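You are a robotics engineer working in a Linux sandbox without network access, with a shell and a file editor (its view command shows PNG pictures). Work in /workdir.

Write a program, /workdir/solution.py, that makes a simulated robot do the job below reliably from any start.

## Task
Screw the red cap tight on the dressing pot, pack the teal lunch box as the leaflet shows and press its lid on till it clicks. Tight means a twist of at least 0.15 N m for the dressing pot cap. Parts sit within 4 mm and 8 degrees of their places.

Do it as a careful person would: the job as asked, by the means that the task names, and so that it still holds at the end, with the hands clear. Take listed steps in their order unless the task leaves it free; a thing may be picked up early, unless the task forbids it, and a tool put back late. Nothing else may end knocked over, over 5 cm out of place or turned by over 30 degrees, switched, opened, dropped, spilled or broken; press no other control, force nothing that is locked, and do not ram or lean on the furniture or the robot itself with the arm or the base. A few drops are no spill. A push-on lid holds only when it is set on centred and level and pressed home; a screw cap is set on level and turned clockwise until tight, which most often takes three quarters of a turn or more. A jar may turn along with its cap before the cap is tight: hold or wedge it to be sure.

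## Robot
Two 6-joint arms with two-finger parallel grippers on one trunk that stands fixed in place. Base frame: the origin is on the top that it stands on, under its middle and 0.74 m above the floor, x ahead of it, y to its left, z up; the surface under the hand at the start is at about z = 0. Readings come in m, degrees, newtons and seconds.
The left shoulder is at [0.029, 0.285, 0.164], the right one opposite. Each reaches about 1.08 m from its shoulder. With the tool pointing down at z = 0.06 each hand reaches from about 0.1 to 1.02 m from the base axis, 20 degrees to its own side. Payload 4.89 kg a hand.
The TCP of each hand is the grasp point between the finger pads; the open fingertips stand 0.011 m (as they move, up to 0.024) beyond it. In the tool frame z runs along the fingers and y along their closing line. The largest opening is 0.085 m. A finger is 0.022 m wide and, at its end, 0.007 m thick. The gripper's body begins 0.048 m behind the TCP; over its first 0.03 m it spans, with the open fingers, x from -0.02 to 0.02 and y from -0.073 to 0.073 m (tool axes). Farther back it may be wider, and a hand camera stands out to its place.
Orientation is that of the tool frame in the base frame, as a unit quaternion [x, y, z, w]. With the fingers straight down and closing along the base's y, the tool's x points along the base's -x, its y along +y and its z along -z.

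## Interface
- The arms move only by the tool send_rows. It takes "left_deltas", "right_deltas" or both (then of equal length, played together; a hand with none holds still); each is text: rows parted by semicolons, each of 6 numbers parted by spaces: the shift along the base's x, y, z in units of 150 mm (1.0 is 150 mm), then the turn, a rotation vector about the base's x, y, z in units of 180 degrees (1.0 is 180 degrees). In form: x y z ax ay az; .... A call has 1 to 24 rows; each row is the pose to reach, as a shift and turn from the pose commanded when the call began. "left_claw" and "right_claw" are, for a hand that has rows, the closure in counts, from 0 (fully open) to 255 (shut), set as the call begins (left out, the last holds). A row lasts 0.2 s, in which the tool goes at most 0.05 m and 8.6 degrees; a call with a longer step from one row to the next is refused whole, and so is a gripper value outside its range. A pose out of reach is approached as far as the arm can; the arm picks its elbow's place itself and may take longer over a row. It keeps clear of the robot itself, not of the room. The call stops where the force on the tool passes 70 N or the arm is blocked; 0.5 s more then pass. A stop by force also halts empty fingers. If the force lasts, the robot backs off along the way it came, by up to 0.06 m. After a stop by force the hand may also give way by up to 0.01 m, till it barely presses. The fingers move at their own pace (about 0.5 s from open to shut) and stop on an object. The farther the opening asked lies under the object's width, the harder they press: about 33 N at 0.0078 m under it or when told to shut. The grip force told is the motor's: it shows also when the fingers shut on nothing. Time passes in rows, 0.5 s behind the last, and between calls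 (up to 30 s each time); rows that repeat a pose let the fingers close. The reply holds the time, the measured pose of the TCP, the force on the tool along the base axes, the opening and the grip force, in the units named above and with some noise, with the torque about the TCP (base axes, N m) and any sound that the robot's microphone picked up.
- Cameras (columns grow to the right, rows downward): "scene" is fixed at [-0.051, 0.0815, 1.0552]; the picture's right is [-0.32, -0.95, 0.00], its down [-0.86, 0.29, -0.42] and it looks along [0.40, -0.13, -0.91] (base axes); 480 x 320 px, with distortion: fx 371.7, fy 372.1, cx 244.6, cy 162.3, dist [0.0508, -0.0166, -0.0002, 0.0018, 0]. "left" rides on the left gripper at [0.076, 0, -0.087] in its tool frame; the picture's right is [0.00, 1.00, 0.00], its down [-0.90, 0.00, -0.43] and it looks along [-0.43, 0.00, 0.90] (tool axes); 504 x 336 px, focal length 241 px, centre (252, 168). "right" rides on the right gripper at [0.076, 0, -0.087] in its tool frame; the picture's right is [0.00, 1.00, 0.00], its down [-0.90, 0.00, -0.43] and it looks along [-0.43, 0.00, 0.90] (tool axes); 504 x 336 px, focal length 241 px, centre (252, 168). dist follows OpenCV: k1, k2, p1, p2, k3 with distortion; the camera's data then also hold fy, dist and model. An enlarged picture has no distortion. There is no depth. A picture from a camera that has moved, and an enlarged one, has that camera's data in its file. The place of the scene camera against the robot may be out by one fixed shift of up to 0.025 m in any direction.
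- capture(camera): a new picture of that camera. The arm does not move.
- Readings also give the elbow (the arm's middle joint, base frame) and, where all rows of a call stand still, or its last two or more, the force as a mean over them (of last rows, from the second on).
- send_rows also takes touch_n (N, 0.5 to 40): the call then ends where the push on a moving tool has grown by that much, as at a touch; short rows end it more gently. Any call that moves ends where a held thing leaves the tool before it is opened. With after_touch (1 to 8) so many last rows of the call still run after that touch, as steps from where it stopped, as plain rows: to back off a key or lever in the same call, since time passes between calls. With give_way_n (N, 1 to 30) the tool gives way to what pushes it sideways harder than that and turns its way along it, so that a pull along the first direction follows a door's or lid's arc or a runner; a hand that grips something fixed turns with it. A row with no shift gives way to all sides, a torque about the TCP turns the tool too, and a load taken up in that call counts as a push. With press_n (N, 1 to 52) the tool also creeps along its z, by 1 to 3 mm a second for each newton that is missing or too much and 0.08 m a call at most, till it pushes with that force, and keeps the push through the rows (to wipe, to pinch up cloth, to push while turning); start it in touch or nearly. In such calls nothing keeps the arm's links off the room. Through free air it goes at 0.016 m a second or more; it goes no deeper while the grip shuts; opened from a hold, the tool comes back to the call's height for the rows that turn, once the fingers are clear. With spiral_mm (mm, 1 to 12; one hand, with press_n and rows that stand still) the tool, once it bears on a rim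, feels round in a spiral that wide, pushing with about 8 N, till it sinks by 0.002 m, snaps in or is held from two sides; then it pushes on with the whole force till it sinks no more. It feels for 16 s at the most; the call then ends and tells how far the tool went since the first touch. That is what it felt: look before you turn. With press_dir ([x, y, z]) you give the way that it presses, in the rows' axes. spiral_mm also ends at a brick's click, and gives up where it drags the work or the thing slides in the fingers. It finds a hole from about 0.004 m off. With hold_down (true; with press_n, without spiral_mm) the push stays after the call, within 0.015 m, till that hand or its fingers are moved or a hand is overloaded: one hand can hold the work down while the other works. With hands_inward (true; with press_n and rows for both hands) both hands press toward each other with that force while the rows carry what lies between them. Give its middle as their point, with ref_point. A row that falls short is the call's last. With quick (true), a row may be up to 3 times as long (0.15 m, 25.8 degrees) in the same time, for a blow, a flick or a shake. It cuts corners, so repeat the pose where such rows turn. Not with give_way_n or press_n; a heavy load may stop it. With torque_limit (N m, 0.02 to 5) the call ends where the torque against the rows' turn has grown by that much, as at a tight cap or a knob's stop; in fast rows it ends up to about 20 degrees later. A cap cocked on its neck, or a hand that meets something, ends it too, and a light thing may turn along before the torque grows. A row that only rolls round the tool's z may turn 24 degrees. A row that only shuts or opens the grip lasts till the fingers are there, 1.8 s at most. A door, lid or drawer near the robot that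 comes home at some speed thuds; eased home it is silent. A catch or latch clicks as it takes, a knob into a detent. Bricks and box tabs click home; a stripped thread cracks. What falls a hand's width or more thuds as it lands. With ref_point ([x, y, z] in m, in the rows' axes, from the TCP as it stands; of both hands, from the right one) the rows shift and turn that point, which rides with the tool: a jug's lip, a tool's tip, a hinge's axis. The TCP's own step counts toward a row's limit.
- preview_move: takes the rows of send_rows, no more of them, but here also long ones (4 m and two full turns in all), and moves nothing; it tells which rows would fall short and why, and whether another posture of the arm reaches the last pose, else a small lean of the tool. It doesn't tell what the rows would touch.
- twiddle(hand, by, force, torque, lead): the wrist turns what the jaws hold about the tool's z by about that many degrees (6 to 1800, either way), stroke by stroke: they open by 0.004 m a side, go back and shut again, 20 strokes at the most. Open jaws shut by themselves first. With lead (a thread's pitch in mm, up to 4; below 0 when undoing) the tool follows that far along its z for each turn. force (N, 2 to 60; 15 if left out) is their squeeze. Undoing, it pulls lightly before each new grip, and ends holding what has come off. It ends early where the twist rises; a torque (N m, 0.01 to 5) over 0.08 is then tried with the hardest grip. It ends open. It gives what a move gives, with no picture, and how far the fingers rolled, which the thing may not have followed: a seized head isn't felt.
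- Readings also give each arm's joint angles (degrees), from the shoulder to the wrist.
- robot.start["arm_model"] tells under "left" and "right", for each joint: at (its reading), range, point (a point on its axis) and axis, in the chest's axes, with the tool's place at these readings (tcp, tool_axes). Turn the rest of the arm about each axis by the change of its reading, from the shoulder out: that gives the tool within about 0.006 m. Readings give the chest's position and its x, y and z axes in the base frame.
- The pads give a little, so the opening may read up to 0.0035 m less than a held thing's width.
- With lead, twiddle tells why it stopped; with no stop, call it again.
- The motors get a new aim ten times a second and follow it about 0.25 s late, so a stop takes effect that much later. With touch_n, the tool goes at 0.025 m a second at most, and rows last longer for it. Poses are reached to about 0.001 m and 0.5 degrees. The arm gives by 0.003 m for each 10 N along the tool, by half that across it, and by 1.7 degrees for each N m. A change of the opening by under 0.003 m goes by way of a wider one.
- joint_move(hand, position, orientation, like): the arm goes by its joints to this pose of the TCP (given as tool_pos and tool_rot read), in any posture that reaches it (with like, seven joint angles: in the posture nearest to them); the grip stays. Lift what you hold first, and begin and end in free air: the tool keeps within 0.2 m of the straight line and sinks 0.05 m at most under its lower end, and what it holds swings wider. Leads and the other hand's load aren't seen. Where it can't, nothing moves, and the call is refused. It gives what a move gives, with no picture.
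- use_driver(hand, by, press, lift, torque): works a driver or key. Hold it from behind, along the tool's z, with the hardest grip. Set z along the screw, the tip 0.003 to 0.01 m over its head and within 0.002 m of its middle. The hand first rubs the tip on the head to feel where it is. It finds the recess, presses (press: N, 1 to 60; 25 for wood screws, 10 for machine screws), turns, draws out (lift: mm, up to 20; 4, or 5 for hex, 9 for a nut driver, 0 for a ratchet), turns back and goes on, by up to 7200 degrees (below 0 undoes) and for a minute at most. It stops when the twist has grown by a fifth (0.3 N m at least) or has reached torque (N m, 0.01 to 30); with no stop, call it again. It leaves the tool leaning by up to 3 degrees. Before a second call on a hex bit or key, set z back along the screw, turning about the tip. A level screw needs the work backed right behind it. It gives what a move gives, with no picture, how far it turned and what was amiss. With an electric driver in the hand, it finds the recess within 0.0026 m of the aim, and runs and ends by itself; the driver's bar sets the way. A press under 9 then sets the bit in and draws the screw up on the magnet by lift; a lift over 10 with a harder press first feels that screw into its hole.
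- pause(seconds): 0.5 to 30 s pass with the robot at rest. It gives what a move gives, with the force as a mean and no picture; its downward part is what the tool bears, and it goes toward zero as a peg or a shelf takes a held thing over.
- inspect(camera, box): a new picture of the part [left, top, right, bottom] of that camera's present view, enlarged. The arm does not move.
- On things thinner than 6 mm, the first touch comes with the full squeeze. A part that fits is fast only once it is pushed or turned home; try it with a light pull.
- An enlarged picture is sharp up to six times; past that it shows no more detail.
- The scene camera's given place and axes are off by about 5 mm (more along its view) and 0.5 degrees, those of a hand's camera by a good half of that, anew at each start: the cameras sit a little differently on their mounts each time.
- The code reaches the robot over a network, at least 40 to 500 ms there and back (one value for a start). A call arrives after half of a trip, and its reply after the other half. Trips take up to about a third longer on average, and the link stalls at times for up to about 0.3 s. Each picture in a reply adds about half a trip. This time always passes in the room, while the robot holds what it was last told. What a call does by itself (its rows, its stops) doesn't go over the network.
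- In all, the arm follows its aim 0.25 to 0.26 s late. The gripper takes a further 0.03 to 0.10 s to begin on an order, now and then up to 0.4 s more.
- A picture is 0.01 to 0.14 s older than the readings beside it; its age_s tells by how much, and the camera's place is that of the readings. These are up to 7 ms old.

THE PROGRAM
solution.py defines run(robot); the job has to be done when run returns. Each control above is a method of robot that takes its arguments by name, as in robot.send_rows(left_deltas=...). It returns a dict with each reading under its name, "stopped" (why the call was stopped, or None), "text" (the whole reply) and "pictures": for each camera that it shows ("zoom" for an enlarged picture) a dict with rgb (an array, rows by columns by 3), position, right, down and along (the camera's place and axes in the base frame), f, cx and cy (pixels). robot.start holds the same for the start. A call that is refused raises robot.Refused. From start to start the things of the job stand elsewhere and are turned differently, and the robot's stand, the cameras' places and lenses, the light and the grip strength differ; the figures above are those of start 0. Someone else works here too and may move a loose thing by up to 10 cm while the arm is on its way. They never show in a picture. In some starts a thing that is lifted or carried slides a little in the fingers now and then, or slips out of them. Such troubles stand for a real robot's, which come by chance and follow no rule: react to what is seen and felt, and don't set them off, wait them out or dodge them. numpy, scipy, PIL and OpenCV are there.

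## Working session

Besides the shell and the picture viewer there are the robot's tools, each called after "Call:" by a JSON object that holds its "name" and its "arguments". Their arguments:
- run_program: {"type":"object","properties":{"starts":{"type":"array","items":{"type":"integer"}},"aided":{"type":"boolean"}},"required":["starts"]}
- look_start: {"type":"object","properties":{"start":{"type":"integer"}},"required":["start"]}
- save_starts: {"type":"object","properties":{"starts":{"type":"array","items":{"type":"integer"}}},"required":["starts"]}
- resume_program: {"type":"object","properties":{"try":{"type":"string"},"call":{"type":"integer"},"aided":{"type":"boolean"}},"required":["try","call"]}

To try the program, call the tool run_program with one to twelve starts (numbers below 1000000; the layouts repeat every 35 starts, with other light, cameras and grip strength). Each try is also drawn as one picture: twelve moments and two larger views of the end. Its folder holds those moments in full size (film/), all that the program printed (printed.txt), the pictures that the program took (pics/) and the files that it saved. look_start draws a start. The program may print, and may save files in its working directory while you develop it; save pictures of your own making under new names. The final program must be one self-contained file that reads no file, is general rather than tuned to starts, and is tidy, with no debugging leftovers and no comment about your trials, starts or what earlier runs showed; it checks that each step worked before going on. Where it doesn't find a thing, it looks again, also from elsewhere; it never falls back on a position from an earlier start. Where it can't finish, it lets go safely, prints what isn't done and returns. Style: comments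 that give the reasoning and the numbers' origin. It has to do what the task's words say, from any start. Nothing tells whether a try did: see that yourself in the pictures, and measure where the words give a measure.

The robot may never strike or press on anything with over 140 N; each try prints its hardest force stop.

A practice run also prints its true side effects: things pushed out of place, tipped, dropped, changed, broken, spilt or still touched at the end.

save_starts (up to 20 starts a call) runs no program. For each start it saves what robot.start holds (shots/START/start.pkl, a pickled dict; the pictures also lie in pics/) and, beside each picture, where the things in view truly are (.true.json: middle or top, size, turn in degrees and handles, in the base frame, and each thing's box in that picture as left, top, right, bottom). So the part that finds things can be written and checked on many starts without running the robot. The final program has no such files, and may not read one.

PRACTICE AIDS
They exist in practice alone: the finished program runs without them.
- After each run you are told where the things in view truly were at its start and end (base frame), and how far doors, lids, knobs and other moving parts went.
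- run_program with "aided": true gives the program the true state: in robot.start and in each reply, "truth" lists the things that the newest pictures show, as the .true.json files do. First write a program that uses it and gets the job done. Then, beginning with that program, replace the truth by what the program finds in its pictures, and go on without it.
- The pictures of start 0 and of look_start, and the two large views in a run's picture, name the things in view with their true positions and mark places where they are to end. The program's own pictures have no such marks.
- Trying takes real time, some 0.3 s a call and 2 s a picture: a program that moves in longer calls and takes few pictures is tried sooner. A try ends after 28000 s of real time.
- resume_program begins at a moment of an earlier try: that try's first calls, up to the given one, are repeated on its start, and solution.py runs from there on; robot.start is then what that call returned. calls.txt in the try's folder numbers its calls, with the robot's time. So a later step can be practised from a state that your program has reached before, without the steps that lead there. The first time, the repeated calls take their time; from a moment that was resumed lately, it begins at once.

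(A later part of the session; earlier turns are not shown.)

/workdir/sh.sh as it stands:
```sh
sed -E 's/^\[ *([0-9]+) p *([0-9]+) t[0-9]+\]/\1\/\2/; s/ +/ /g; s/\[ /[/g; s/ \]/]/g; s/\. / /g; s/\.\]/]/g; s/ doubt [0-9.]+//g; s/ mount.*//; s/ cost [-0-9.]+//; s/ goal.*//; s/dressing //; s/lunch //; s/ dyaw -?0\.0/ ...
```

Call:
{"name": "run_program", "arguments": {"starts": [48,49,56,53,44,41,42,47,50], "aided": true}}

```text
start 48: the program ran to its end; ended at 736 s after 405 calls; force stops 0; side effects: none; picture: runs/031_start48/film.png
truly, at the start (base frame, m): teal lunch box middle [0.345, 0.026, 0.033], turned -88.0 degrees; ice brick middle [0.346, 0.2, 0.016], turned 6.0 degrees; salad tub middle [0.367, 0.335, 0.028], turned -60.0 degrees; chickpea tub middle [0.231, -0.273, 0.036], turned 1.0 degrees; dressing pot middle [0.176, -0.029, 0.028], turned -154.0 degrees; lunch fork middle [0.255, 0.282, 0.02], turned -94.0 degrees; dressing pot cap middle [0.254, -0.39, 0.014], turned -178.0 degrees; lunch box lid middle [0.396, -0.265, 0.026], turned -90.0 degrees; lunch box leaflet middle [0.605, -0.059, 0.133], turned -89.0 degrees; grey lunch box board middle [0.356, -0.265, 0.004], turned -90.0 degrees; white lunch box board middle [0.278, 0.28, 0.008], turned -94.0 degrees
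truly, at the end (base frame, m): teal lunch box middle [0.427, -0.029, 0.033], turned -87.0 degrees; lunch fork middle [0.477, -0.026, 0.05], turned -88.0 degrees; lunch box lid middle [0.427, -0.029, 0.074], turned -87.0 degrees; lunch box leaflet middle [0.605, -0.059, 0.133], turned -89.0 degrees; grey lunch box board middle [0.356, -0.265, 0.004], turned -90.0 degrees; white lunch box board middle [0.278, 0.28, 0.008], turned -94.0 degrees
The lunch box is packed and shut.
real 1463 cpu 148 calls 405 pics 127

start 49: the program ran to its end; ended at 699 s after 384 calls; force stops 0; side effects: none; picture: runs/031_start49/film.png
truly, at the start (base frame, m): teal lunch box middle [0.374, 0.11, 0.033], turned -73.0 degrees; ice brick middle [0.05, 0.212, 0.008], turned -55.0 degrees; salad tub middle [0.464, 0.432, 0.028], turned 135.0 degrees; chickpea tub middle [0.204, 0.064, 0.028], turned -56.0 degrees; dressing pot middle [0.157, -0.089, 0.028], turned 175.0 degrees; lunch fork middle [0.33, 0.366, 0.02], turned -84.0 degrees; dressing pot cap middle [0.169, -0.253, 0.007], turned 25.0 degrees; lunch box lid middle [0.404, -0.222, 0.026], turned -178.0 degrees; lunch box leaflet middle [0.618, 0.111, 0.133], turned -89.0 degrees; grey lunch box board middle [0.356, -0.165, 0.004], turned -90.0 degrees; white lunch box board middle [0.354, 0.368, 0.008], turned -84.0 degrees
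truly, at the end (base frame, m): teal lunch box middle [0.375, 0.11, 0.033], turned -73.0 degrees; salad tub middle [0.352, 0.136, 0.04], turned 108.0 degrees; chickpea tub middle [0.356, 0.035, 0.032], turned 107.0 degrees; dressing pot middle [0.405, 0.05, 0.032], turned -71.0 degrees; lunch fork middle [0.424, 0.125, 0.05], turned -73.0 degrees; dressing pot cap middle [0.405, 0.05, 0.058], turned -37.0 degrees; lunch box lid middle [0.375, 0.11, 0.074], turned 107.0 degrees; grey lunch box board middle [0.356, -0.165, 0.004], turned -90.0 degrees; lunch box leaflet middle [0.618, 0.111, 0.133], turned -89.0 degrees; white lunch box board middle [0.354, 0.368, 0.008], turned -84.0 degrees
The lunch box is packed and shut.
real 1333 cpu 150 calls 384 pics 111

start 56: the program ran to its end; ended at 700 s after 391 calls; force stops 0; side effects: none; picture: runs/031_start56/film.png
truly, at the start (base frame, m): teal lunch box middle [0.377, -0.106, 0.033], turned -171.0 degrees; ice brick middle [0.223, 0.102, 0.016], turned -77.0 degrees; salad tub middle [0.417, 0.112, 0.028], turned -99.0 degrees; chickpea tub middle [0.263, -0.249, 0.036], turned 22.0 degrees; dressing pot middle [0.087, -0.116, 0.028], turned 140.0 degrees; lunch fork middle [0.324, 0.128, 0.02], turned -99.0 degrees; dressing pot cap middle [0.197, -0.092, 0.007], turned -179.0 degrees; lunch box lid middle [0.389, -0.433, 0.026], turned 98.0 degrees; lunch box leaflet middle [0.606, -0.1, 0.133], turned -90.0 degrees; grey lunch box board middle [0.356, -0.365, 0.004], turned -90.0 degrees; white lunch box board middle [0.348, 0.124, 0.008], turned -99.0 degrees
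truly, at the end (base frame, m): teal lunch box middle [0.38, -0.106, 0.033], turned -171.0 degrees; salad tub middle [0.409, -0.087, 0.04], turned 10.0 degrees; chickpea tub middle [0.306, -0.076, 0.032], turned -171.0 degrees; dressing pot middle [0.315, -0.128, 0.032], turned -24.0 degrees; lunch fork middle [0.388, -0.157, 0.05], turned -171.0 degrees; dressing pot cap middle [0.315, -0.128, 0.058], turned 91.0 degrees; lunch box lid middle [0.38, -0.106, 0.074], turned -171.0 degrees; lunch box leaflet middle [0.606, -0.1, 0.133], turned -90.0 degrees; white lunch box board middle [0.348, 0.124, 0.008], turned -99.0 degrees; grey lunch box board middle [0.356, -0.365, 0.004], turned -90.0 degrees
Setback: the fingers shut to 0 mm instead of 44 mm.
The lunch box is packed and shut.
real 1341 cpu 111 calls 391 pics 120

start 53: the program ran to its end; ended at 636 s after 386 calls; force stops 0; side effects: none; picture: runs/031_start53/film.png
truly, at the start (base frame, m): teal lunch box middle [0.219, 0.091, 0.033], turned 162.0 degrees; salad tub middle [0.415, 0.417, 0.028], turned 173.0 degrees; chickpea tub middle [0.244, -0.183, 0.036], turned 175.0 degrees; dressing pot middle [0.129, -0.257, 0.028], turned -64.0 degrees; lunch fork middle [0.311, 0.359, 0.02], turned -98.0 degrees; dressing pot cap middle [0.412, -0.049, 0.015], turned 1.0 degrees; lunch box lid middle [0.382, -0.207, 0.026], turned 84.0 degrees; lunch box leaflet middle [0.621, 0.154, 0.133], turned -89.0 degrees; grey lunch box board middle [0.353, -0.164, 0.004], turned -87.0 degrees; white lunch box board middle [0.335, 0.356, 0.008], turned -98.0 degrees
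truly, at the end (base frame, m): teal lunch box middle [0.219, 0.091, 0.033], turned 162.0 degrees; salad tub middle [0.254, 0.094, 0.04], turned 162.0 degrees; chickpea tub middle [0.169, 0.151, 0.032], turned -18.0 degrees; dressing pot middle [0.152, 0.102, 0.032], turned -27.0 degrees; lunch fork middle [0.205, 0.041, 0.05], turned 162.0 degrees; dressing pot cap middle [0.152, 0.102, 0.058], turned 18.0 degrees; lunch box lid middle [0.219, 0.091, 0.074], turned 162.0 degrees; grey lunch box board middle [0.353, -0.164, 0.004], turned -87.0 degrees; white lunch box board middle [0.335, 0.356, 0.008], turned -98.0 degrees; lunch box leaflet middle [0.621, 0.154, 0.133], turned -89.0 degrees
The lunch box is packed and shut.
real 1162 cpu 96 calls 386 pics 111

start 44: the program ran to its end; ended at 761 s after 432 calls; force stops 0; side effects: none; picture: runs/031_start44/film.png
truly, at the start (base frame, m): teal lunch box middle [0.215, -0.08, 0.033], turned -107.0 degrees; ice brick middle [0.314, 0.118, 0.016], turned -24.0 degrees; salad tub middle [0.356, 0.24, 0.028], turned 176.0 degrees; chickpea tub middle [0.418, -0.109, 0.028], turned -179.0 degrees; dressing pot middle [0.457, -0.228, 0.033], turned -51.0 degrees; lunch fork middle [0.242, 0.194, 0.02], turned -102.0 degrees; dressing pot cap middle [0.103, -0.27, 0.007], turned -104.0 degrees; lunch box lid middle [0.412, -0.466, 0.026], turned 82.0 degrees; lunch box leaflet middle [0.605, -0.048, 0.133], turned -91.0 degrees; white lunch box board middle [0.265, 0.189, 0.008], turned -102.0 degrees; grey lunch box board middle [0.355, -0.36, 0.004], turned -92.0 degrees
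truly, at the end (base frame, m): teal lunch box middle [0.216, -0.079, 0.033], turned -108.0 degrees; salad tub middle [0.211, -0.044, 0.04], turned 72.0 degrees; chickpea tub middle [0.157, -0.129, 0.032], turned 73.0 degrees; dressing pot middle [0.206, -0.146, 0.032], turned -19.0 degrees; lunch fork middle [0.265, -0.095, 0.05], turned -108.0 degrees; dressing pot cap middle [0.206, -0.146, 0.058], turned 72.0 degrees; lunch box lid middle [0.216, -0.079, 0.074], turned -108.0 degrees; white lunch box board middle [0.265, 0.189, 0.008], turned -102.0 degrees; lunch box leaflet middle [0.605, -0.048, 0.133], turned -91.0 degrees; grey lunch box board middle [0.355, -0.36, 0.004], turned -92.0 degrees
Setback: the chickpea tub cannot be moved to where it is needed.
The lunch box is packed and shut.
real 1506 cpu 130 calls 432 pics 137

start 41: the program ran to its end; ended at 1041 s after 564 calls; force stops 0; side effects: none; picture: runs/031_start41/film.png
truly, at the start (base frame, m): teal lunch box middle [0.344, 0.002, 0.033], turned -87.0 degrees; ice brick middle [0.231, 0.185, 0.016], turned -69.0 degrees; salad tub middle [0.438, 0.327, 0.028], turned -172.0 degrees; chickpea tub middle [0.175, 0.03, 0.028], turned 32.0 degrees; dressing pot middle [0.211, -0.279, 0.033], turned 143.0 degrees; lunch fork middle [0.332, 0.269, 0.02], turned -85.0 degrees; dressing pot cap middle [0.242, -0.37, 0.015], turned 158.0 degrees; lunch box lid middle [0.418, -0.342, 0.026], turned 83.0 degrees; lunch box leaflet middle [0.606, 0.0, 0.133], turned -90.0 degrees; white lunch box board middle [0.356, 0.271, 0.008], turned -85.0 degrees; grey lunch box board middle [0.356, -0.265, 0.004], turned -90.0 degrees
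truly, at the end (base frame, m): teal lunch box middle [0.347, 0.002, 0.033], turned -87.0 degrees; salad tub middle [0.329, 0.033, 0.04], turned -87.0 degrees; chickpea tub middle [0.309, -0.067, 0.032], turned 92.0 degrees; dressing pot middle [0.362, -0.064, 0.032], turned -47.0 degrees; lunch fork middle [0.398, 0.006, 0.05], turned -88.0 degrees; dressing pot cap middle [0.362, -0.064, 0.058], turned -166.0 degrees; lunch box lid middle [0.347, 0.002, 0.074], turned 93.0 degrees; grey lunch box board middle [0.356, -0.265, 0.004], turned -90.0 degrees; lunch box leaflet middle [0.606, 0.0, 0.133], turned -90.0 degrees; white lunch box board middle [0.356, 0.271, 0.008], turned -85.0 degrees
Setback: the dressing pot slipped out of the fingers.
Setback: the fingers met something on their way to the dressing pot.
Setback: the fingers shut to 30 mm instead of 55 mm.
Setback: the left hand did not get through: it fell short.
The lunch box is packed and shut.
real 1999 cpu 208 calls 564 pics 160

start 42: the program ran to its end; ended at 794 s after 454 calls; force stops 0; side effects: none; picture: runs/031_start42/film.png
truly, at the start (base frame, m): teal lunch box middle [0.281, -0.066, 0.033], turned -86.0 degrees; ice brick middle [0.11, 0.086, 0.014], turned 172.0 degrees; salad tub middle [0.396, 0.216, 0.027], turned -69.0 degrees; chickpea tub middle [0.208, -0.494, 0.032], turned 111.0 degrees; dressing pot middle [0.244, -0.287, 0.036], turned 41.0 degrees; lunch fork middle [0.233, 0.168, 0.02], turned -91.0 degrees; dressing pot cap middle [0.036, -0.19, 0.007], turned 29.0 degrees; lunch box lid middle [0.404, -0.331, 0.026], turned 82.0 degrees; lunch box leaflet middle [0.609, -0.062, 0.133], turned -90.0 degrees; grey lunch box board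 middle [0.356, -0.365, 0.004], turned -90.0 degrees
truly, at the end (base frame, m): teal lunch box middle [0.281, -0.065, 0.033], turned -86.0 degrees; salad tub middle [0.263, -0.035, 0.04], turned 94.0 degrees; chickpea tub middle [0.481, 0.101, 0.022], turned 178.0 degrees; dressing pot middle [0.297, -0.13, 0.032], turned -129.0 degrees; lunch fork middle [0.233, 0.168, 0.02], turned -91.0 degrees; dressing pot cap middle [0.297, -0.13, 0.058], turned 160.0 degrees; lunch box lid middle [0.404, -0.331, 0.026], turned 82.0 degrees; lunch box leaflet middle [0.609, -0.062, 0.133], turned -90.0 degrees; white lunch box board middle [0.256, 0.168, 0.008], turned -91.0 degrees; grey lunch box board middle [0.356, -0.365, 0.004], turned -90.0 degrees
Setback: the chickpea tub slipped out of the fingers.
Setback: the chickpea tub slipped out of the fingers.
Setback: the chickpea tub slipped out of the fingers.
Setback: the chickpea tub slipped out of the fingers.
Setback: the chickpea tub cannot be moved to where it is needed.
Setback: the chickpea tub cannot be moved to where it is needed.
Setback: the chickpea tub cannot be moved to where it is needed.
Setback: the chickpea tub cannot be moved to where it is needed.
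Not done: pack the chickpea tub, pack the fork, check the packing, press the lid on.
real 1590 cpu 209 calls 454 pics 153

start 47: the program ran to its end; ended at 655 s after 393 calls; force stops 0; side effects: none; picture: runs/031_start47/film.png
truly, at the start (base frame, m): teal lunch box middle [0.384, -0.048, 0.033], turned 98.0 degrees; ice brick middle [0.229, 0.176, 0.016], turned 179.0 degrees; salad tub middle [0.406, 0.171, 0.028], turned 83.0 degrees; chickpea tub middle [0.191, -0.021, 0.028], turned -133.0 degrees; dressing pot middle [0.358, -0.477, 0.028], turned -178.0 degrees; lunch fork middle [0.325, 0.205, 0.02], turned -95.0 degrees; dressing pot cap middle [0.231, -0.361, 0.015], turned -67.0 degrees; lunch box lid middle [0.396, -0.315, 0.026], turned -90.0 degrees; lunch box leaflet middle [0.62, -0.053, 0.133], turned -89.0 degrees; grey lunch box board middle [0.356, -0.315, 0.004], turned -90.0 degrees; white lunch box board middle [0.349, 0.203, 0.008], turned -95.0 degrees
truly, at the end (base frame, m): teal lunch box middle [0.386, -0.048, 0.033], turned 99.0 degrees; salad tub middle [0.403, -0.076, 0.04], turned 99.0 degrees; chickpea tub middle [0.416, 0.025, 0.032], turned -81.0 degrees; dressing pot middle [0.365, 0.017, 0.032], turned -63.0 degrees; lunch fork middle [0.336, -0.056, 0.05], turned 98.0 degrees; dressing pot cap middle [0.365, 0.017, 0.058], turned 164.0 degrees; lunch box lid middle [0.386, -0.048, 0.074], turned 99.0 degrees; lunch box leaflet middle [0.62, -0.053, 0.133], turned -89.0 degrees; grey lunch box board middle [0.356, -0.315, 0.004], turned -90.0 degrees; white lunch box board middle [0.349, 0.203, 0.008], turned -95.0 degrees
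The lunch box is packed and shut.
real 1219 cpu 131 calls 393 pics 121

start 50: the program ran to its end; ended at 907 s after 487 calls; force stops 0; side effects: none; picture: runs/031_start50/film.png
truly, at the start (base frame, m): teal lunch box middle [0.208, -0.101, 0.033], turned -3.0 degrees; ice brick middle [0.22, 0.241, 0.015], turned 26.0 degrees; salad tub middle [0.496, 0.209, 0.027], turned -120.0 degrees; chickpea tub middle [0.41, -0.09, 0.028], turned -104.0 degrees; dressing pot middle [0.335, -0.221, 0.032], turned 13.0 degrees; lunch fork middle [0.332, 0.15, 0.02], turned -90.0 degrees; dressing pot cap middle [0.143, -0.224, 0.007], turned 134.0 degrees; lunch box lid middle [0.407, -0.469, 0.026], turned 76.0 degrees; lunch box leaflet middle [0.606, -0.1, 0.133], turned -90.0 degrees; grey lunch box board middle [0.359, -0.361, 0.004], turned -89.0 degrees; white lunch box board middle [0.356, 0.15, 0.008], turned -90.0 degrees
truly, at the end (base frame, m): teal lunch box middle [0.21, -0.1, 0.033], turned -3.0 degrees; salad tub middle [0.176, -0.113, 0.04], turned 177.0 degrees; chickpea tub middle [0.273, -0.142, 0.032], turned -2.0 degrees; dressing pot middle [0.277, -0.091, 0.032], turned -151.0 degrees; lunch fork middle [0.212, -0.049, 0.05], turned -2.0 degrees; dressing pot cap middle [0.277, -0.091, 0.058], turned -9.0 degrees; lunch box lid middle [0.21, -0.1, 0.074], turned 177.0 degrees; white lunch box board middle [0.356, 0.15, 0.008], turned -90.0 degrees; grey lunch box board middle [0.359, -0.361, 0.004], turned -89.0 degrees; lunch box leaflet middle [0.611, -0.098, 0.133], turned -91.0 degrees
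Setback: the cap slipped out of the fingers.
Setback: the capped dressing pot slipped out of the fingers.
Setback: the fork slipped out of the fingers.
The lunch box is packed and shut.
real 1688 cpu 135 calls 487 pics 152
```

```bash
cd /workdir; ls; cat runs/031_start42/log.txt | sh sh.sh 220 | head -300
```

```text
__pycache__
collect.py
data
dbg.py
dev.py
e1.py
e2.py
e3.py
e4.py
e5.py
e6.py
e7.py
e8.py
e9.py
ed.py
exp_base.py
final.py
fit0.py
fit1.py
fit2.py
fit3.py
fit4.py
lg.sh
mk.sh
mont.py
off.py
pics
room.py
runs
sh.sh
shots
showc.py
sim.py
solution.py
src
src_020
src_023
src_025
src_029
src_030
start0
t_box.py
t_bx.py
t_cal.py
t_cal2.py
t_cal3.py
t_cal4.py
t_col.py
t_edge.py
t_ex.py
t_extra.py
t_f.py
t_fit.py
t_in.py
t_kin.py
t_lf.py
t_low.py
t_m.py
t_mk.py
t_one.py
t_prof.py
t_r.py
t_s2.py
t_s3.py
t_sb.py
t_self.py
t_self2.py
t_shape.py
t_shape2.py
t_show.py
t_side.py
t_spot.py
t_st.py
t_t.py
t_v.py
t_way.py
t_x.py
v
x_explore.py
19/9 calibrate right at [281 -66 33] err [-0.1 -0.2 -0] tilt 0.0/0 dyaw -0.4 [0.54, 0.97]
29/14 calibrate left at [281 -66 33] err [0.1 -0.2 -0] tilt 0.0/0 dyaw -0.6 [0.52, 0.95]
35/18 ex lid at [404 -331 26] err [-0.3 0.1 -0] tilt 0.0/0 dyaw -0.3 sh [0.95 0.63]
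41/22 ex ice brick at [110 87 15] err [-0.5 0.6 1.4] tilt 7.3/6 dyaw -0.3 sh [0.71 0.87]
47/26 ex salad tub at [396 216 28] err [-0.3 -0.4 0.5] tilt 6.8/6 dyaw -0.5 sh [1 0.91]
53/30 ex fork at [233 167 20] err [-0.2 -0.7 0] tilt 0.0/0 dyaw 0.2 sh [0.92 0.64]
60/34 ex chickpea tub at [208 -495 31] err [-0.1 -1 -0.6] tilt 11.1/13 dyaw 0.1 sh [0.82 0.72]
66/38 ex pot at [244 -287 36] err [-0.3 0 0] tilt 0.0/0 sh [0.84 0.88]
72/42 ex cap at [36 -190 7] err [0.2 -0 0] tilt 0.0/0 sh [0.99 0.99]
78/46 ex cap at [36 -190 7] err [-0.2 0 0] tilt 0.0/0 sh [1 0.99]
84/50 ex pot at [244 -287 36] err [-0.2 -0.2 0] tilt 0.0/0 sh [0.86 0.76]
84/50 find_strokes {'right': (300, 100), 'left': (0, 160)}
84/50 plan_move cap
84/50 pick cap right lean 15 open 0.068 tool yaw 122
91/51 feel False off [0.2 -0.6 -1.4] [-0.1 -0.2 -0.1] last fit cap at [36 -189 7] err [-0.3 1.1 -0] tilt 0.0/0 sh [1]
93/51 pick grip 0.044 38.6
95/52 in hand cap at [419 21 90] err [1.8 -0.6 -0.7] tilt 1.6/0 moved [-0.1 -0.4 -0.2] [0.2 -1.1 0] sh [0.87] [93]
103/52 feel True off [1.3 0.1 19.8] [-0 -0.1 -0]
103/52 release cap 0
112/56 ex cap at [421 23 7] err [0.7 0.3 0] tilt 0.0/0 sh [0.96 0.93]
112/56 pick cap left lean 0 open 0.068 tool yaw 115
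124/57 feel False off [-0.2 1.1 0.9] [0.1 -0.1 -0] last fit cap at [420 23 7] err [-0.5 0.3 -0] tilt 0.0/0 sh [1]
126/57 pick grip 0.0443 38.7
129/58 in hand cap at [246 -286 122] err [0.2 0.9 0.2] tilt 0.5/0 moved [-0.3 0.6 -0.6] [-0.2 0.3 0] sh [0.92] [89]
138/59 feel True off [0.4 -0.2 12.9] [-0.1 -0.1 -0.1]
139/59 l {'press_n': 12} [244.2 -287.5 83.2] j6 -95.1 F [-1.7, -0.8, 11.8] T [0.08, 0.03, -0.02] 0.0443 []
144/59 l {'press_n': 12} [246 -287.5 79] j6 -95.4 F [0.0, -1.4, 11.9] T [-0.04, 0.03, 0.03] 0.0436 []
149/59 l {'press_n': 12} [244.3 -287.1 76.6] j6 -95.1 F [-3.3, 1.5, 10.9] T [0.08, 0.05, 0.04] 0.0441 []
154/59 l {'press_n': 12} [245.9 -286.2 78.6] j6 4.7 F [1.0, 1.0, 12.2] T [0.09, -0.02, 0.06] 0.0443 []
164/59 bring_hands_together [0.456 -0.294 0.26] yaw 100 lean 90
166/61 in hand capped pot at [456 -296 219] err [0.3 -0.9 -0.1] tilt 1.5/0 moved [-1.8 0.3 0.1] [0.1 -1.3 -0] sh [0.9] [100 113]
170/61 read_twist -0.01
178/61 feel False off [-1.1 0.4 -0.5] [0.1 0.2 -0.2]
183/61 l {'torque_limit': 0.3} [455.9 -293.8 259.5] j6 -22.8 F [1.0, -0.8, 0.3] T [0.01, -0.01, -0.04] 0.044 row 12 (left hand): the torque grew by the amount asked; the commanded pose is []
187/61 read_twist 0.08
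191/61 read_twist 0.16
195/61 read_twist 0.37
197/61 set_aside capped pot
198/62 in hand capped pot at [457 -296 219] err [0.8 -0.7 -0] tilt 0.8/0 moved [0.2 0.1 -0.2] [-0.1 0.5 -0] sh [0.95] [100]
202/62 feel True off [-0.1 -1.6 20] [0.2 0 0.2]
202/62 release capped pot 0
210/66 ex ice brick at [109 86 15] err [-0.6 0.4 0.9] tilt 7.9/6 dyaw 0.1 sh [0.88 0.95]
210/66 pick ice brick left lean 0 open 0.063 tool yaw 172
221/67 feel False off [-0.3 -0.2 1.1] [-0.1 -0.2 -0.1] last fit ice brick at [109 86 15] err [-1 0.1 0.9] tilt 7.9/6 dyaw -0.4 sh [0.98]
223/67 pick grip 0.0547 38.4
227/68 in hand ice brick at [266 -36 95] err [-0.5 1.5 -0.3] tilt 0.7/2 moved [-0.1 0.6 0.8] [-0.3 -1 0.1] sh [0.86] [102]
228/69 sight_box at [281 -66 33] err [0 0 -0] tilt 0.0/0 dyaw -0.7
231/69 feel False off [-0.6 -0.9 -0.7] [-0 -0.4 0.1]
234/69 release ice brick [-0.1 0.3 14]
241/71 look_into_box ice brick at [263 -36 12] err [-0.2 -0.2 -0] tilt 0.0/0 dyaw -0.3 sh [0.87 0.93] misfit [2 0.2]
244/71 feel True off [0.1 0.6 7.7] [-0 0 -0]
244/71 touch_top right lean 0 high -0.3
252/75 ex salad tub at [396 215 28] err [-0.3 -0.5 1] tilt 6.7/6 dyaw -0.4 sh [1 1]
252/75 pick salad tub left lean 0 open 0.028 tool yaw -159
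263/76 feel False off [0.6 -0.4 0.3] [-0 0.1 -0.1] last fit salad tub at [395 215 28] err [-0.5 -1 1] tilt 6.7/6 dyaw -0.4 sh [0.97]
265/76 pick grip 0.0042 35.2
269/77 in hand salad tub at [265 -35 104] err [0.5 0.8 0.6] tilt 1.0/1 dyaw 0.1 moved [0.2 0.5 3.3] [-0.4 0.9 0.5] sh [0.88] [83]
270/78 sight_box at [281 -66 33] err [-0 -0.4 -0] tilt 0.0/0 dyaw -0.5
275/78 feel False off [-0.7 0.1 0.6] [0.1 0.2 0.1]
275/78 release salad tub [-0.3 -0.8 0.6]
283/80 look_into_box salad tub at [264 -36 41] err [0.5 0.2 0.9] tilt 1.9/0 dyaw -0.2 sh [0.82 0.82] misfit [1.8 1.9]
290/84 ex capped pot at [421 -78 28] err [0.5 0.8 0] tilt 0.0/0 sh [0.98 0.97]
290/84 pick capped pot right lean 0 open 0.068 tool yaw -14
298/85 feel False off [0.2 -0.5 0.2] [0 0 -0.2] last fit capped pot at [421 -79 28] err [0.8 -0.1 -0] tilt 0.0/0 sh [0.92]
300/85 pick grip 0.0441 38.4
302/86 in hand capped pot at [298 -132 117] err [0.1 -1.1 0.2] tilt 0.3/0 moved [0.2 -0.3 -0.5] [0 0.1 -0] sh [0.96] [101]
303/87 sight_box at [281 -67 33] err [-0.5 -0.6 -0] tilt 0.0/0 dyaw -0.3
306/87 feel True off [0.4 1.4 0.6] [0.3 0.1 -0.1]
306/87 release capped pot [-1.8 0.4 1.6]
312/89 look_into_box capped pot at [297 -130 33] err [-0.2 -0.1 1] tilt 0.6/0 sh [0.8 0.75] misfit [1.2 0.6]
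319/93 ex chickpea tub at [208 -495 31] err [-0.3 -0.1 -1.4] tilt 9.4/13 dyaw 0.1 sh [0.77 0.64]
319/93 plan_move chickpea tub
319/93 pick chickpea tub right lean 45 open 0.080 tool yaw -159
330/94 feel False off [1.5 -1 1] [-0.1 0.1 -0.1] last fit chickpea tub at [207 -494 31] err [-0.6 0.8 -1.4] tilt 9.4/13 dyaw -0.6 sh [0.72]
332/94 pick grip 0.0574 38.4
335/94 r {} [416.4 29.2 132.9] j6 148.7 F [-0.3, 0.7, 0.1] T [0.01, 0.05, 0.01] 0.0 row 11 (right hand): the held thing left the tool; the commanded pose is now th []
335/94 ! the chickpea tub slipped out of the fingers.
342/98 ex box at [281 -64 33] err [-0.1 0.5 0] tilt 0.0/0 dyaw -0.2 sh [1 0.99]
349/102 ex chickpea tub at [424 54 28] err [0.1 -0.3 -0.4] tilt 87.7/88 dyaw -8.7 sh [0.8 0.98]
349/102 plan_move chickpea tub
349/102 pick chickpea tub left lean 75 open 0.070 tool yaw -36
353/103 feel False off [1.3 0.4 -1.5] [-0.1 0.3 -0.2] last fit chickpea tub at [425 55 27] err [0.8 0.6 -1.5] tilt 87.7/88 dyaw -9.1 sh [0.98]
355/103 l {} [452.7 36.5 132.5] j6 -5.2 F [-0.2, -0.2, -0.1] T [0.0, 0.01, -0.02] 0.0 row 6 (left hand): the held thing left the tool; the commanded pose is now the []
355/103 ! the chickpea tub slipped out of the fingers.
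362/107 ex box at [281 -65 33] err [0.2 -0 0] tilt 0.0/0 sh [0.75 0.86]
368/111 ex chickpea tub at [426 83 28] err [0.4 -0 0] tilt 0.0/0 dyaw 0.4 sh [0.66 0.94]
368/111 pick chickpea tub right lean 15 open 0.070 tool yaw -164
374/112 feel False off [0.5 0.5 1.6] [-0 -0.1 -0.2] last fit chickpea tub at [425 83 28] err [-1.1 -0.2 0] tilt 0.0/0 dyaw 0.3 sh [0.85]
376/112 r {} [420.9 82.9 159] j6 -152.4 F [0.2, -0.2, 0.7] T [0.01, -0.02, -0.01] 0.0003 row 5 (right hand): the held thing left the tool; the commanded pose is now the []
376/112 ! the chickpea tub slipped out of the fingers.
384/116 ex box at [281 -65 33] err [0.2 0.1 -0] tilt 0.0/0 dyaw -0.2 sh [0.91 0.97]
390/120 ex chickpea tub at [457 52 28] err [1 0.3 -0] tilt 0.0/0 dyaw -0.4 sh [0.85 0.47]
390/120 pick chickpea tub left lean 0 open 0.070 tool yaw -38
401/121 feel False off [-0.1 0.3 -0.1] [0.1 -0.3 0] last fit chickpea tub at [457 52 28] err [1.2 0.2 -0] tilt 0.0/0 sh [0.78]
403/121 l {} [455.7 51.6 154.9] j6 -9.2 F [0.1, 0.1, -0.3] T [0.01, -0.02, 0.01] 0.0001 row 6 (left hand): the held thing left the tool; the commanded pose is now the []
403/121 ! the chickpea tub slipped out of the fingers.
410/125 ex box at [281 -64 33] err [0.5 0.7 -0] tilt 0.0/0 dyaw -0.3 sh [0.91 0.87]
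416/129 ex chickpea tub at [481 100 21] err [0.1 -1.2 -0.9] tilt 90.8/88 dyaw 0.1 sh [0.92 0.94]
416/129 plan_move chickpea tub
416/129 ! the chickpea tub cannot be moved to where it is needed.
422/133 ex box at [282 -65 33] err [1.1 0.3 -0] tilt 0.0/0 dyaw -0.2 sh [0.97 0.74]
428/137 ex chickpea tub at [481 101 21] err [0.2 -0.2 -0.6] tilt 87.3/88 dyaw 0.4 sh [0.97 0.71]
428/137 plan_move chickpea tub
428/137 ! the chickpea tub cannot be moved to where it is needed.
434/141 ex box at [281 -65 33] err [0.4 0.4 0] tilt 0.0/0 dyaw -0.1 sh [0.99 0.98]
441/145 ex chickpea tub at [481 101 23] err [-0.2 -0.1 0.5] tilt 85.9/88 dyaw 0.7 sh [0.75 0.74]
441/145 plan_move chickpea tub
441/145 ! the chickpea tub cannot be moved to where it is needed.
448/149 ex box at [282 -64 33] err [0.8 0.6 -0] tilt 0.0/0 dyaw -0.1 sh [0.91 0.57]
454/153 ex chickpea tub at [481 102 21] err [-0 0.6 -0.9] tilt 86.1/88 sh [0.82 0.81]
454/153 plan_move chickpea tub
454/153 ! the chickpea tub cannot be moved to where it is needed.
454/153 PRINT Not done: pack the chickpea tub, pack the fork, check the packing, press the lid on.
```

```bash
cd /workdir; wc -l src/*; cat src/10_head.py src/20_parts.py
```

```text
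    95 src/10_head.py
   167 src/20_parts.py
   358 src/30_vision.py
    77 src/35_spot.py
   122 src/40_body.py
    92 src/45_table.py
   324 src/50_hand.py
   162 src/60_search.py
   206 src/70_handle.py
   200 src/80_cap.py
   329 src/90_job.py
  2132 total
"""Cap the dressing pot, pack the teal lunch box as its leaflet shows and click the lid on.

The hand cameras do all the seeing.  Each part is found by its colour, and its pose is measured
by fitting the outline of its known shape to enlarged pictures.  The cells of the box leave about
1 mm of play, so a part is measured once more in the fingers, right over the box, before it goes in.

Where there is a choice of hand, grasp or viewpoint, each option gets a cost and the cheapest
clear one is taken.  The weights of these costs only rank options; none of them decides what is safe.

Lengths are in metres, angles in degrees and forces in newtons.  A pose is a 4 x 4 matrix, in the
base frame unless said otherwise.
"""
import itertools
import re
from collections import namedtuple
from contextlib import suppress

import cv2
import numpy as np
from scipy import ndimage
from scipy.spatial.transform import Rotation

X, Y, Z = np.eye(3)


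class Trouble(Exception):
    """A step did not work; the caller looks again and tries anew."""


class NoWay(Trouble):
    """A hand could not get to where it was sent; another pose may do."""


# ---------------------------------------------------------------------------------------------
# Poses

def shift(vector):
    pose = np.eye(4)
    pose[:3, 3] = vector
    return pose


def turn(rotation_vector):
    pose = np.eye(4)
    pose[:3, :3] = cv2.Rodrigues(np.radians(np.asarray(rotation_vector, float)))[0]
    return pose


def inverse(pose):
    return np.linalg.inv(pose)


def apply(pose, points):
    return np.asarray(points) @ pose[:3, :3].T + pose[:3, 3]


def unit(vector):
    return vector / (np.linalg.norm(vector, axis=-1, keepdims=True) + 1e-12)


def turn_between(start, end):
    """The rotation vector, about the base's axes, that takes one pose's axes to the other's."""
    return Rotation.from_matrix(end[:3, :3] @ start[:3, :3].T).as_rotvec(degrees=True)


def gap(start, end):
    """How far two poses lie apart: (distance, angle)."""
    return np.linalg.norm(end[:3, 3] - start[:3, 3]), np.linalg.norm(turn_between(start, end))


def angle_between(a, b):
    return np.degrees(np.arccos(np.clip(unit(a) @ unit(b), -1, 1)))


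def tilt_of(pose):
    return angle_between(pose[:3, 2], Z)


def yaw_of(pose):
    return np.degrees(np.arctan2(pose[1, 0], pose[0, 0]))


def blend(start, end, share):
    """The pose at a share of the straight way from start to end."""
    pose = turn(turn_between(start, end) * share) @ start
    pose[:3, 3] = start[:3, 3] + (end[:3, 3] - start[:3, 3]) * share
    return pose


def pointing_down(point, yaw, lean=0.0):
    """A tool pose, fingers down.  At yaw 0 they close along y, with the camera on the -x side;
    a lean above 0 swings the gripper's body away from the camera's side."""
    return shift(point) @ turn(Z * yaw) @ turn(Y * (180 + lean))


# ---------------------------------------------------------------------------------------------
# The things on the table.  Each has its origin in the middle of its underside, z up and x along
# its length.  The sizes were measured in calibrated pictures from many sides.

WALL = 0.003        # the thickness of the walls and dividers


def rounded_block(length, width, bottom, top, corner, bevel=0.001, middle=0.0):
    """Points on a block with round corners and edges; a cylinder if the corners meet."""
    points = []
    steps = 13 if 2 * corner > 0.9 * width else 5
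    for quarter, (sx, sy) in enumerate(((1, 1), (-1, 1), (-1, -1), (1, -1))):
        for around, up in itertools.product(np.radians(np.linspace(0, 90, steps) + 90 * quarter),
                                            np.radians([0, 45, 90])):
            radius, rise = corner - bevel + bevel * np.cos(up), bevel * (np.sin(up) - 1)
            x = middle + sx * (length / 2 - corner) + radius * np.cos(around)
            y = sy * (width / 2 - corner) + radius * np.sin(around)
            points += [[x, y, top + rise], [x, y, bottom - rise]]
    return np.array(points)


def cylinder(diameter, bottom, top):
    return rounded_block(diameter, diameter, bottom, top, diameter / 2, 0.0012)


def rim(length, width, height, corner):
    """The four straight stretches of a tub's rim, as (start, end)."""
    x, y = (length - WALL) / 2, (width - WALL) / 2
    return [line for side in (-1, 1) for line in ([[corner - x, side * y, height], [x - corner, side * y, height]],
                                                  [[side * x, corner - y, height], [side * x, y - corner, height]])]


def ring(diameter, height):
    """A round rim, as short straight stretches."""
    points = [apply(turn(Z * angle), [(diameter - WALL) / 2, 0, height]) for angle in range(0, 361, 15)]
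    return list(zip(points, points[1:]))


# A way to hold a part: its width there, how high the fingertips stand, the places along the tool's
# x to choose from, and the tool's yaw.  All count with the part resting as a rotation vector says.
Pinch = namedtuple('Pinch', 'width tips slides yaw rest', defaults=[(0,), 0, 0 * Z])


class Part:
    """A rigid thing as the cameras see it and the fingers take it.

    pieces: (colour, points) of convex pieces whose outline shows against other colours.
    ridges: (start, end) of the tops of thin walls, which show as bright lines.
    turns: in how many turns about z it looks the same; 0 for a round thing.
    trusted_above: lower down, the outline is lost in the table's mirror image.
    pattern: its look from above at pattern_height, as rectangles (weight, length, width, x of
    the middle) laid over each other.  Its colour fills those of positive weight, not the others.
    base: about how high above the table its underside usually lies.
    marked: 1 if its top has a mouth or a print and its underside is blank, -1 for the reverse.
    sides: if it can topple, the rotation vectors to the sides from which it can be stood up again.
    blocks: (low corner, high corner) of what the hands must keep off.
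    pinches: it is packed by the first; the others serve to move it out of an awkward place.
    """

    def __init__(self, name, size, colour, pieces=(), ridges=(), turns=2, trusted_above=-1.0, pattern=None,
                 pattern_height=None, base=0.004, marked=0, sides=(), blocks=None, pinches=()):
        self.name, self.size, self.colour = name, np.array(size), colour
        self.pieces, self.ridges = list(pieces), np.array(ridges, float)
        self.turns, self.trusted_above = turns, trusted_above
        self.pattern = pattern or [(-1, size[0] + 0.03, size[1] + 0.03, 0), (1, size[0], size[1], 0)]
        self.pattern_height, self.base = size[2] / 2 if pattern_height is None else pattern_height, base
        self.marked, self.sides, self.pinches = marked, sides, pinches
        self.middle, self.radius = Z * size[2] / 2, np.linalg.norm(size) / 2
        self.corners = np.array(list(itertools.product((-0.5, 0.5), (-0.5, 0.5), (0, 1)))) * self.size
        self.hull = np.vstack([points for _, points in self.pieces]) if self.pieces else self.corners
        self.blocks = np.array(blocks or [(self.corners[0], self.corners[-1])])
        radius = min(min(size) / 2, 0.012)
        axes = [np.linspace(-half, half, int(np.ceil(half / 0.016)) + 1) for half in self.size / 2 - radius]
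        self.balls = np.array([[*(centre + self.middle), radius] for centre in itertools.product(*axes)])

    def resting(self, rest):
        """The part's pose when it is turned by a rotation vector and lies on the origin."""
        pose = turn(rest) @ shift(-self.middle)
        return shift(-Z * apply(pose, self.hull)[:, 2].min()) @ pose

    def around(self, pose, margin=0.006):
        """The corners of a block that holds the part with a margin."""
        return apply(pose, self.corners + np.sign(self.corners - self.middle) * margin)


def wall(start, end, top):
    """A wall of the box along a line (x, y), as a block."""
    return np.append(np.minimum(start, end) - WALL / 2, 0), np.append(np.maximum(start, end) + WALL / 2, top)


def walls_round(middle, length, width, top):
    corners = np.array([[-1, -1], [1, -1], [1, 1], [-1, 1]]) * [length - WALL, width - WALL] / 2 + middle
    return [wall(start, end, top) for start, end in zip(corners, np.roll(corners, 1, 0))]


# Its ridges are the long divider, the cross divider, and the fork's two rests and two end stops.
# Its blocks are the outer walls, the three dividers and the kerbs round the ice brick's seat.
BOX = Part('lunch box', (0.200, 0.135, 0.066), 'teal', [('teal', rounded_block(0.200, 0.135, 0.004, 0.066, 0.006))],
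           ridges=[[[-0.09, 0.03725, 0.054], [0.09, 0.03725, 0.054]], [[0.0345, -0.045, 0.036], [0.0345, 0.02, 0.036]]]
           + [[[side * x, 0.042, z], [side * x, 0.061, z]]
              for side in (-1, 1) for x, z in ((0.053, 0.046), (0.0765, 0.056))],
           turns=1, trusted_above=0.06, pattern_height=0.066, base=0,
           pattern=[(-1, 0.224, 0.159, 0), (1, 0.200, 0.135, 0), (0, 0.186, 0.121, 0)],
           blocks=walls_round([0, 0], 0.200, 0.135, 0.066) + walls_round([-0.032, -0.0145], 0.118, 0.063, 0.012)
           + [wall([-0.098, 0.03725], [0.098, 0.03725], 0.054), wall([0.0345, -0.066], [0.0345, 0.036], 0.036),
              wall([0.0345, -0.0145], [0.098, -0.0145], 0.036)])
ICE = Part('ice brick', (0.110, 0.055, 0.016), 'blue',
           [('blue', rounded_block(0.111, 0.0554, 0, 0.016, 0.004, 0.0035))], marked=1, sides=[Y * 90],
           pinches=[Pinch(0.055, 0.006, (0, -0.012, 0.012))]
           + [Pinch(width, tips, (0, -0.02, 0.02, -0.04, 0.04), rest=rest) for width, tips, rest in
              ((0.055, 0.004, 0 * Z), (0.055, 0.004, Y * 180), (0.016, 0.025, X * 90), (0.016, 0.025, -X * 90))])
# Cream hardly shows against the white board, so the salad tub is known by its rim and divider.
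# It is wider than the fingers open, and is carried by that divider.
SALAD = Part('salad tub', (0.127, 0.097, 0.040), 'bright',
             ridges=rim(0.127, 0.097, 0.040, 0.006) + [[[0, -0.041, 0.040], [0, 0.041, 0.040]]],
             pattern=[(1, 0.129, 0.099, 0)] + [(weight, 0.056 - inset, 0.088 - inset, x) for x in (-0.031, 0.031)
                                               for weight, inset in ((-1, 0), (0, 0.016))],
             pattern_height=0.040, base=0.006,
             pinches=[Pinch(0.004, 0.025, yaw=90), Pinch(0.004, 0.03, (-0.02, 0.02), 90)])
POT = Part('dressing pot', (0.042, 0.042, 0.056), 'yellow',
           [('yellow', cylinder(0.042, 0, 0.0475)), ('yellow', cylinder(0.037, 0.040, 0.056))], turns=0,
           ridges=ring(0.038, 0.056), sides=[Y * 90], pinches=[Pinch(0.042, 0.022)])
CAP = Part('cap', (0.044, 0.044, 0.014), 'red', [('red', cylinder(0.0444, 0, 0.014))], turns=0,
           marked=-1, sides=[Y * 90], pinches=[Pinch(0.044, 0.003), Pinch(0.044, 0.003, rest=Y * 180)])
CAP_SEAT = 0.047        # height of the tight cap's lower edge on the pot
CAPPED_POT = Part('capped dressing pot', (0.044, 0.044, CAP_SEAT + 0.014), 'red',
                  [('yellow', cylinder(0.042, 0, CAP_SEAT)), ('red', cylinder(0.0444, CAP_SEAT, CAP_SEAT + 0.014))],
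                  turns=0, pattern_height=0.048, sides=[Y * 90],
                  pinches=[Pinch(0.044, CAP_SEAT + 0.003), Pinch(0.042, 0.018), Pinch(0.042, 0.018, rest=Y * 180)])
CHICKPEAS = Part('chickpea tub', (0.058, 0.046, 0.056), 'orange',
                 [('orange', np.vstack([rounded_block(0.0538, 0.0414, 0, 0.004, 0.005, 0.002),
                                        rounded_block(0.0584, 0.0462, 0.052, 0.057, 0.005, 0.002)]))],
                 ridges=rim(0.0586, 0.0464, 0.057, 0.004), marked=1, sides=[X * 90, Y * 90],
                 pinches=[Pinch(0.046, 0.046), Pinch(0.044, 0.022), Pinch(0.056, 0.022, yaw=90)])
FORK = Part('fork', (0.145, 0.022, 0.008), 'green',
            [('green', rounded_block(0.104, 0.012, 0, 0.008, 0.001, middle=-0.0205)),
             ('green', rounded_block(0.046, 0.0214, 0, 0.008, 0.001, middle=0.0495))], turns=1,
            pattern=[(-1, 0.165, 0.040, 0), (1, 0.145, 0.014, 0), (1, 0.046, 0.022, 0.0495)], base=0.016,
            pinches=[Pinch(0.012, 0.0, (0, -0.01, 0.01)), Pinch(0.012, 0.002, np.arange(-0.06, 0.02, 0.01))])
LID_TOP = 0.014
LID = Part('lid', (0.208, 0.142, 0.036), 'teal',
           [('teal', rounded_block(0.208, 0.1428, 0, LID_TOP, 0.009, 0.0035)),
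            ('handle', rounded_block(0.070, 0.0156, LID_TOP - 0.002, 0.0368, 0.0038, 0.0038))],
           pattern=[(-1, 0.232, 0.166, 0), (1, 0.208, 0.142, 0), (-12, 0.070, 0.016, 0)],
           pattern_height=0.016, base=0.008,
           blocks=[([-0.104, -0.071, 0], [0.104, 0.071, LID_TOP]), ([-0.035, -0.008, 0], [0.035, 0.008, 0.036])],
           pinches=[Pinch(0.016, 0.017)])

# Two boards lie under the parts; on the white one the fork lies on rests twice as high.
BOARD_TOP = 0.008
GREY_BOARD = Part('grey board', (0.260, 0.240, BOARD_TOP), 'grey')
WHITE_BOARD = Part('white board', (0.260, 0.200, BOARD_TOP), 'grey')
BOARDS = (GREY_BOARD, WHITE_BOARD)
# The leaflet stands across the far side and leans back; its origin is the middle of its foot.
LEAFLET = Part('leaflet', (0.006, 0.420, 0.320), 'grey', pattern_height=0.003, base=0,
               pattern=[(-1, 0.07, 0.49, 0), (1, 0.035, 0.425, 0.0175)],
               blocks=[([-0.01, -0.22, 0], [0.05, 0.22, 0.33])])
LEAFLET_LEAN = 33

# The leaflet's steps in their order: each part's place in the box (x, y, z of its underside).
# The fork's tines point to +x.
PLACES = {ICE: (-0.032, -0.0145, 0.004), SALAD: (-0.032, -0.0144, 0.020), CAPPED_POT: (0.0666, 0.0114, 0.004),
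          CHICKPEAS: (0.0665, -0.04025, 0.004), FORK: (0, 0.0516, 0.046), LID: (0, 0, 0.056)}
CONTENTS = [part for part in PLACES if part is not LID]
FLAT_PARTS = (ICE, FORK)
```

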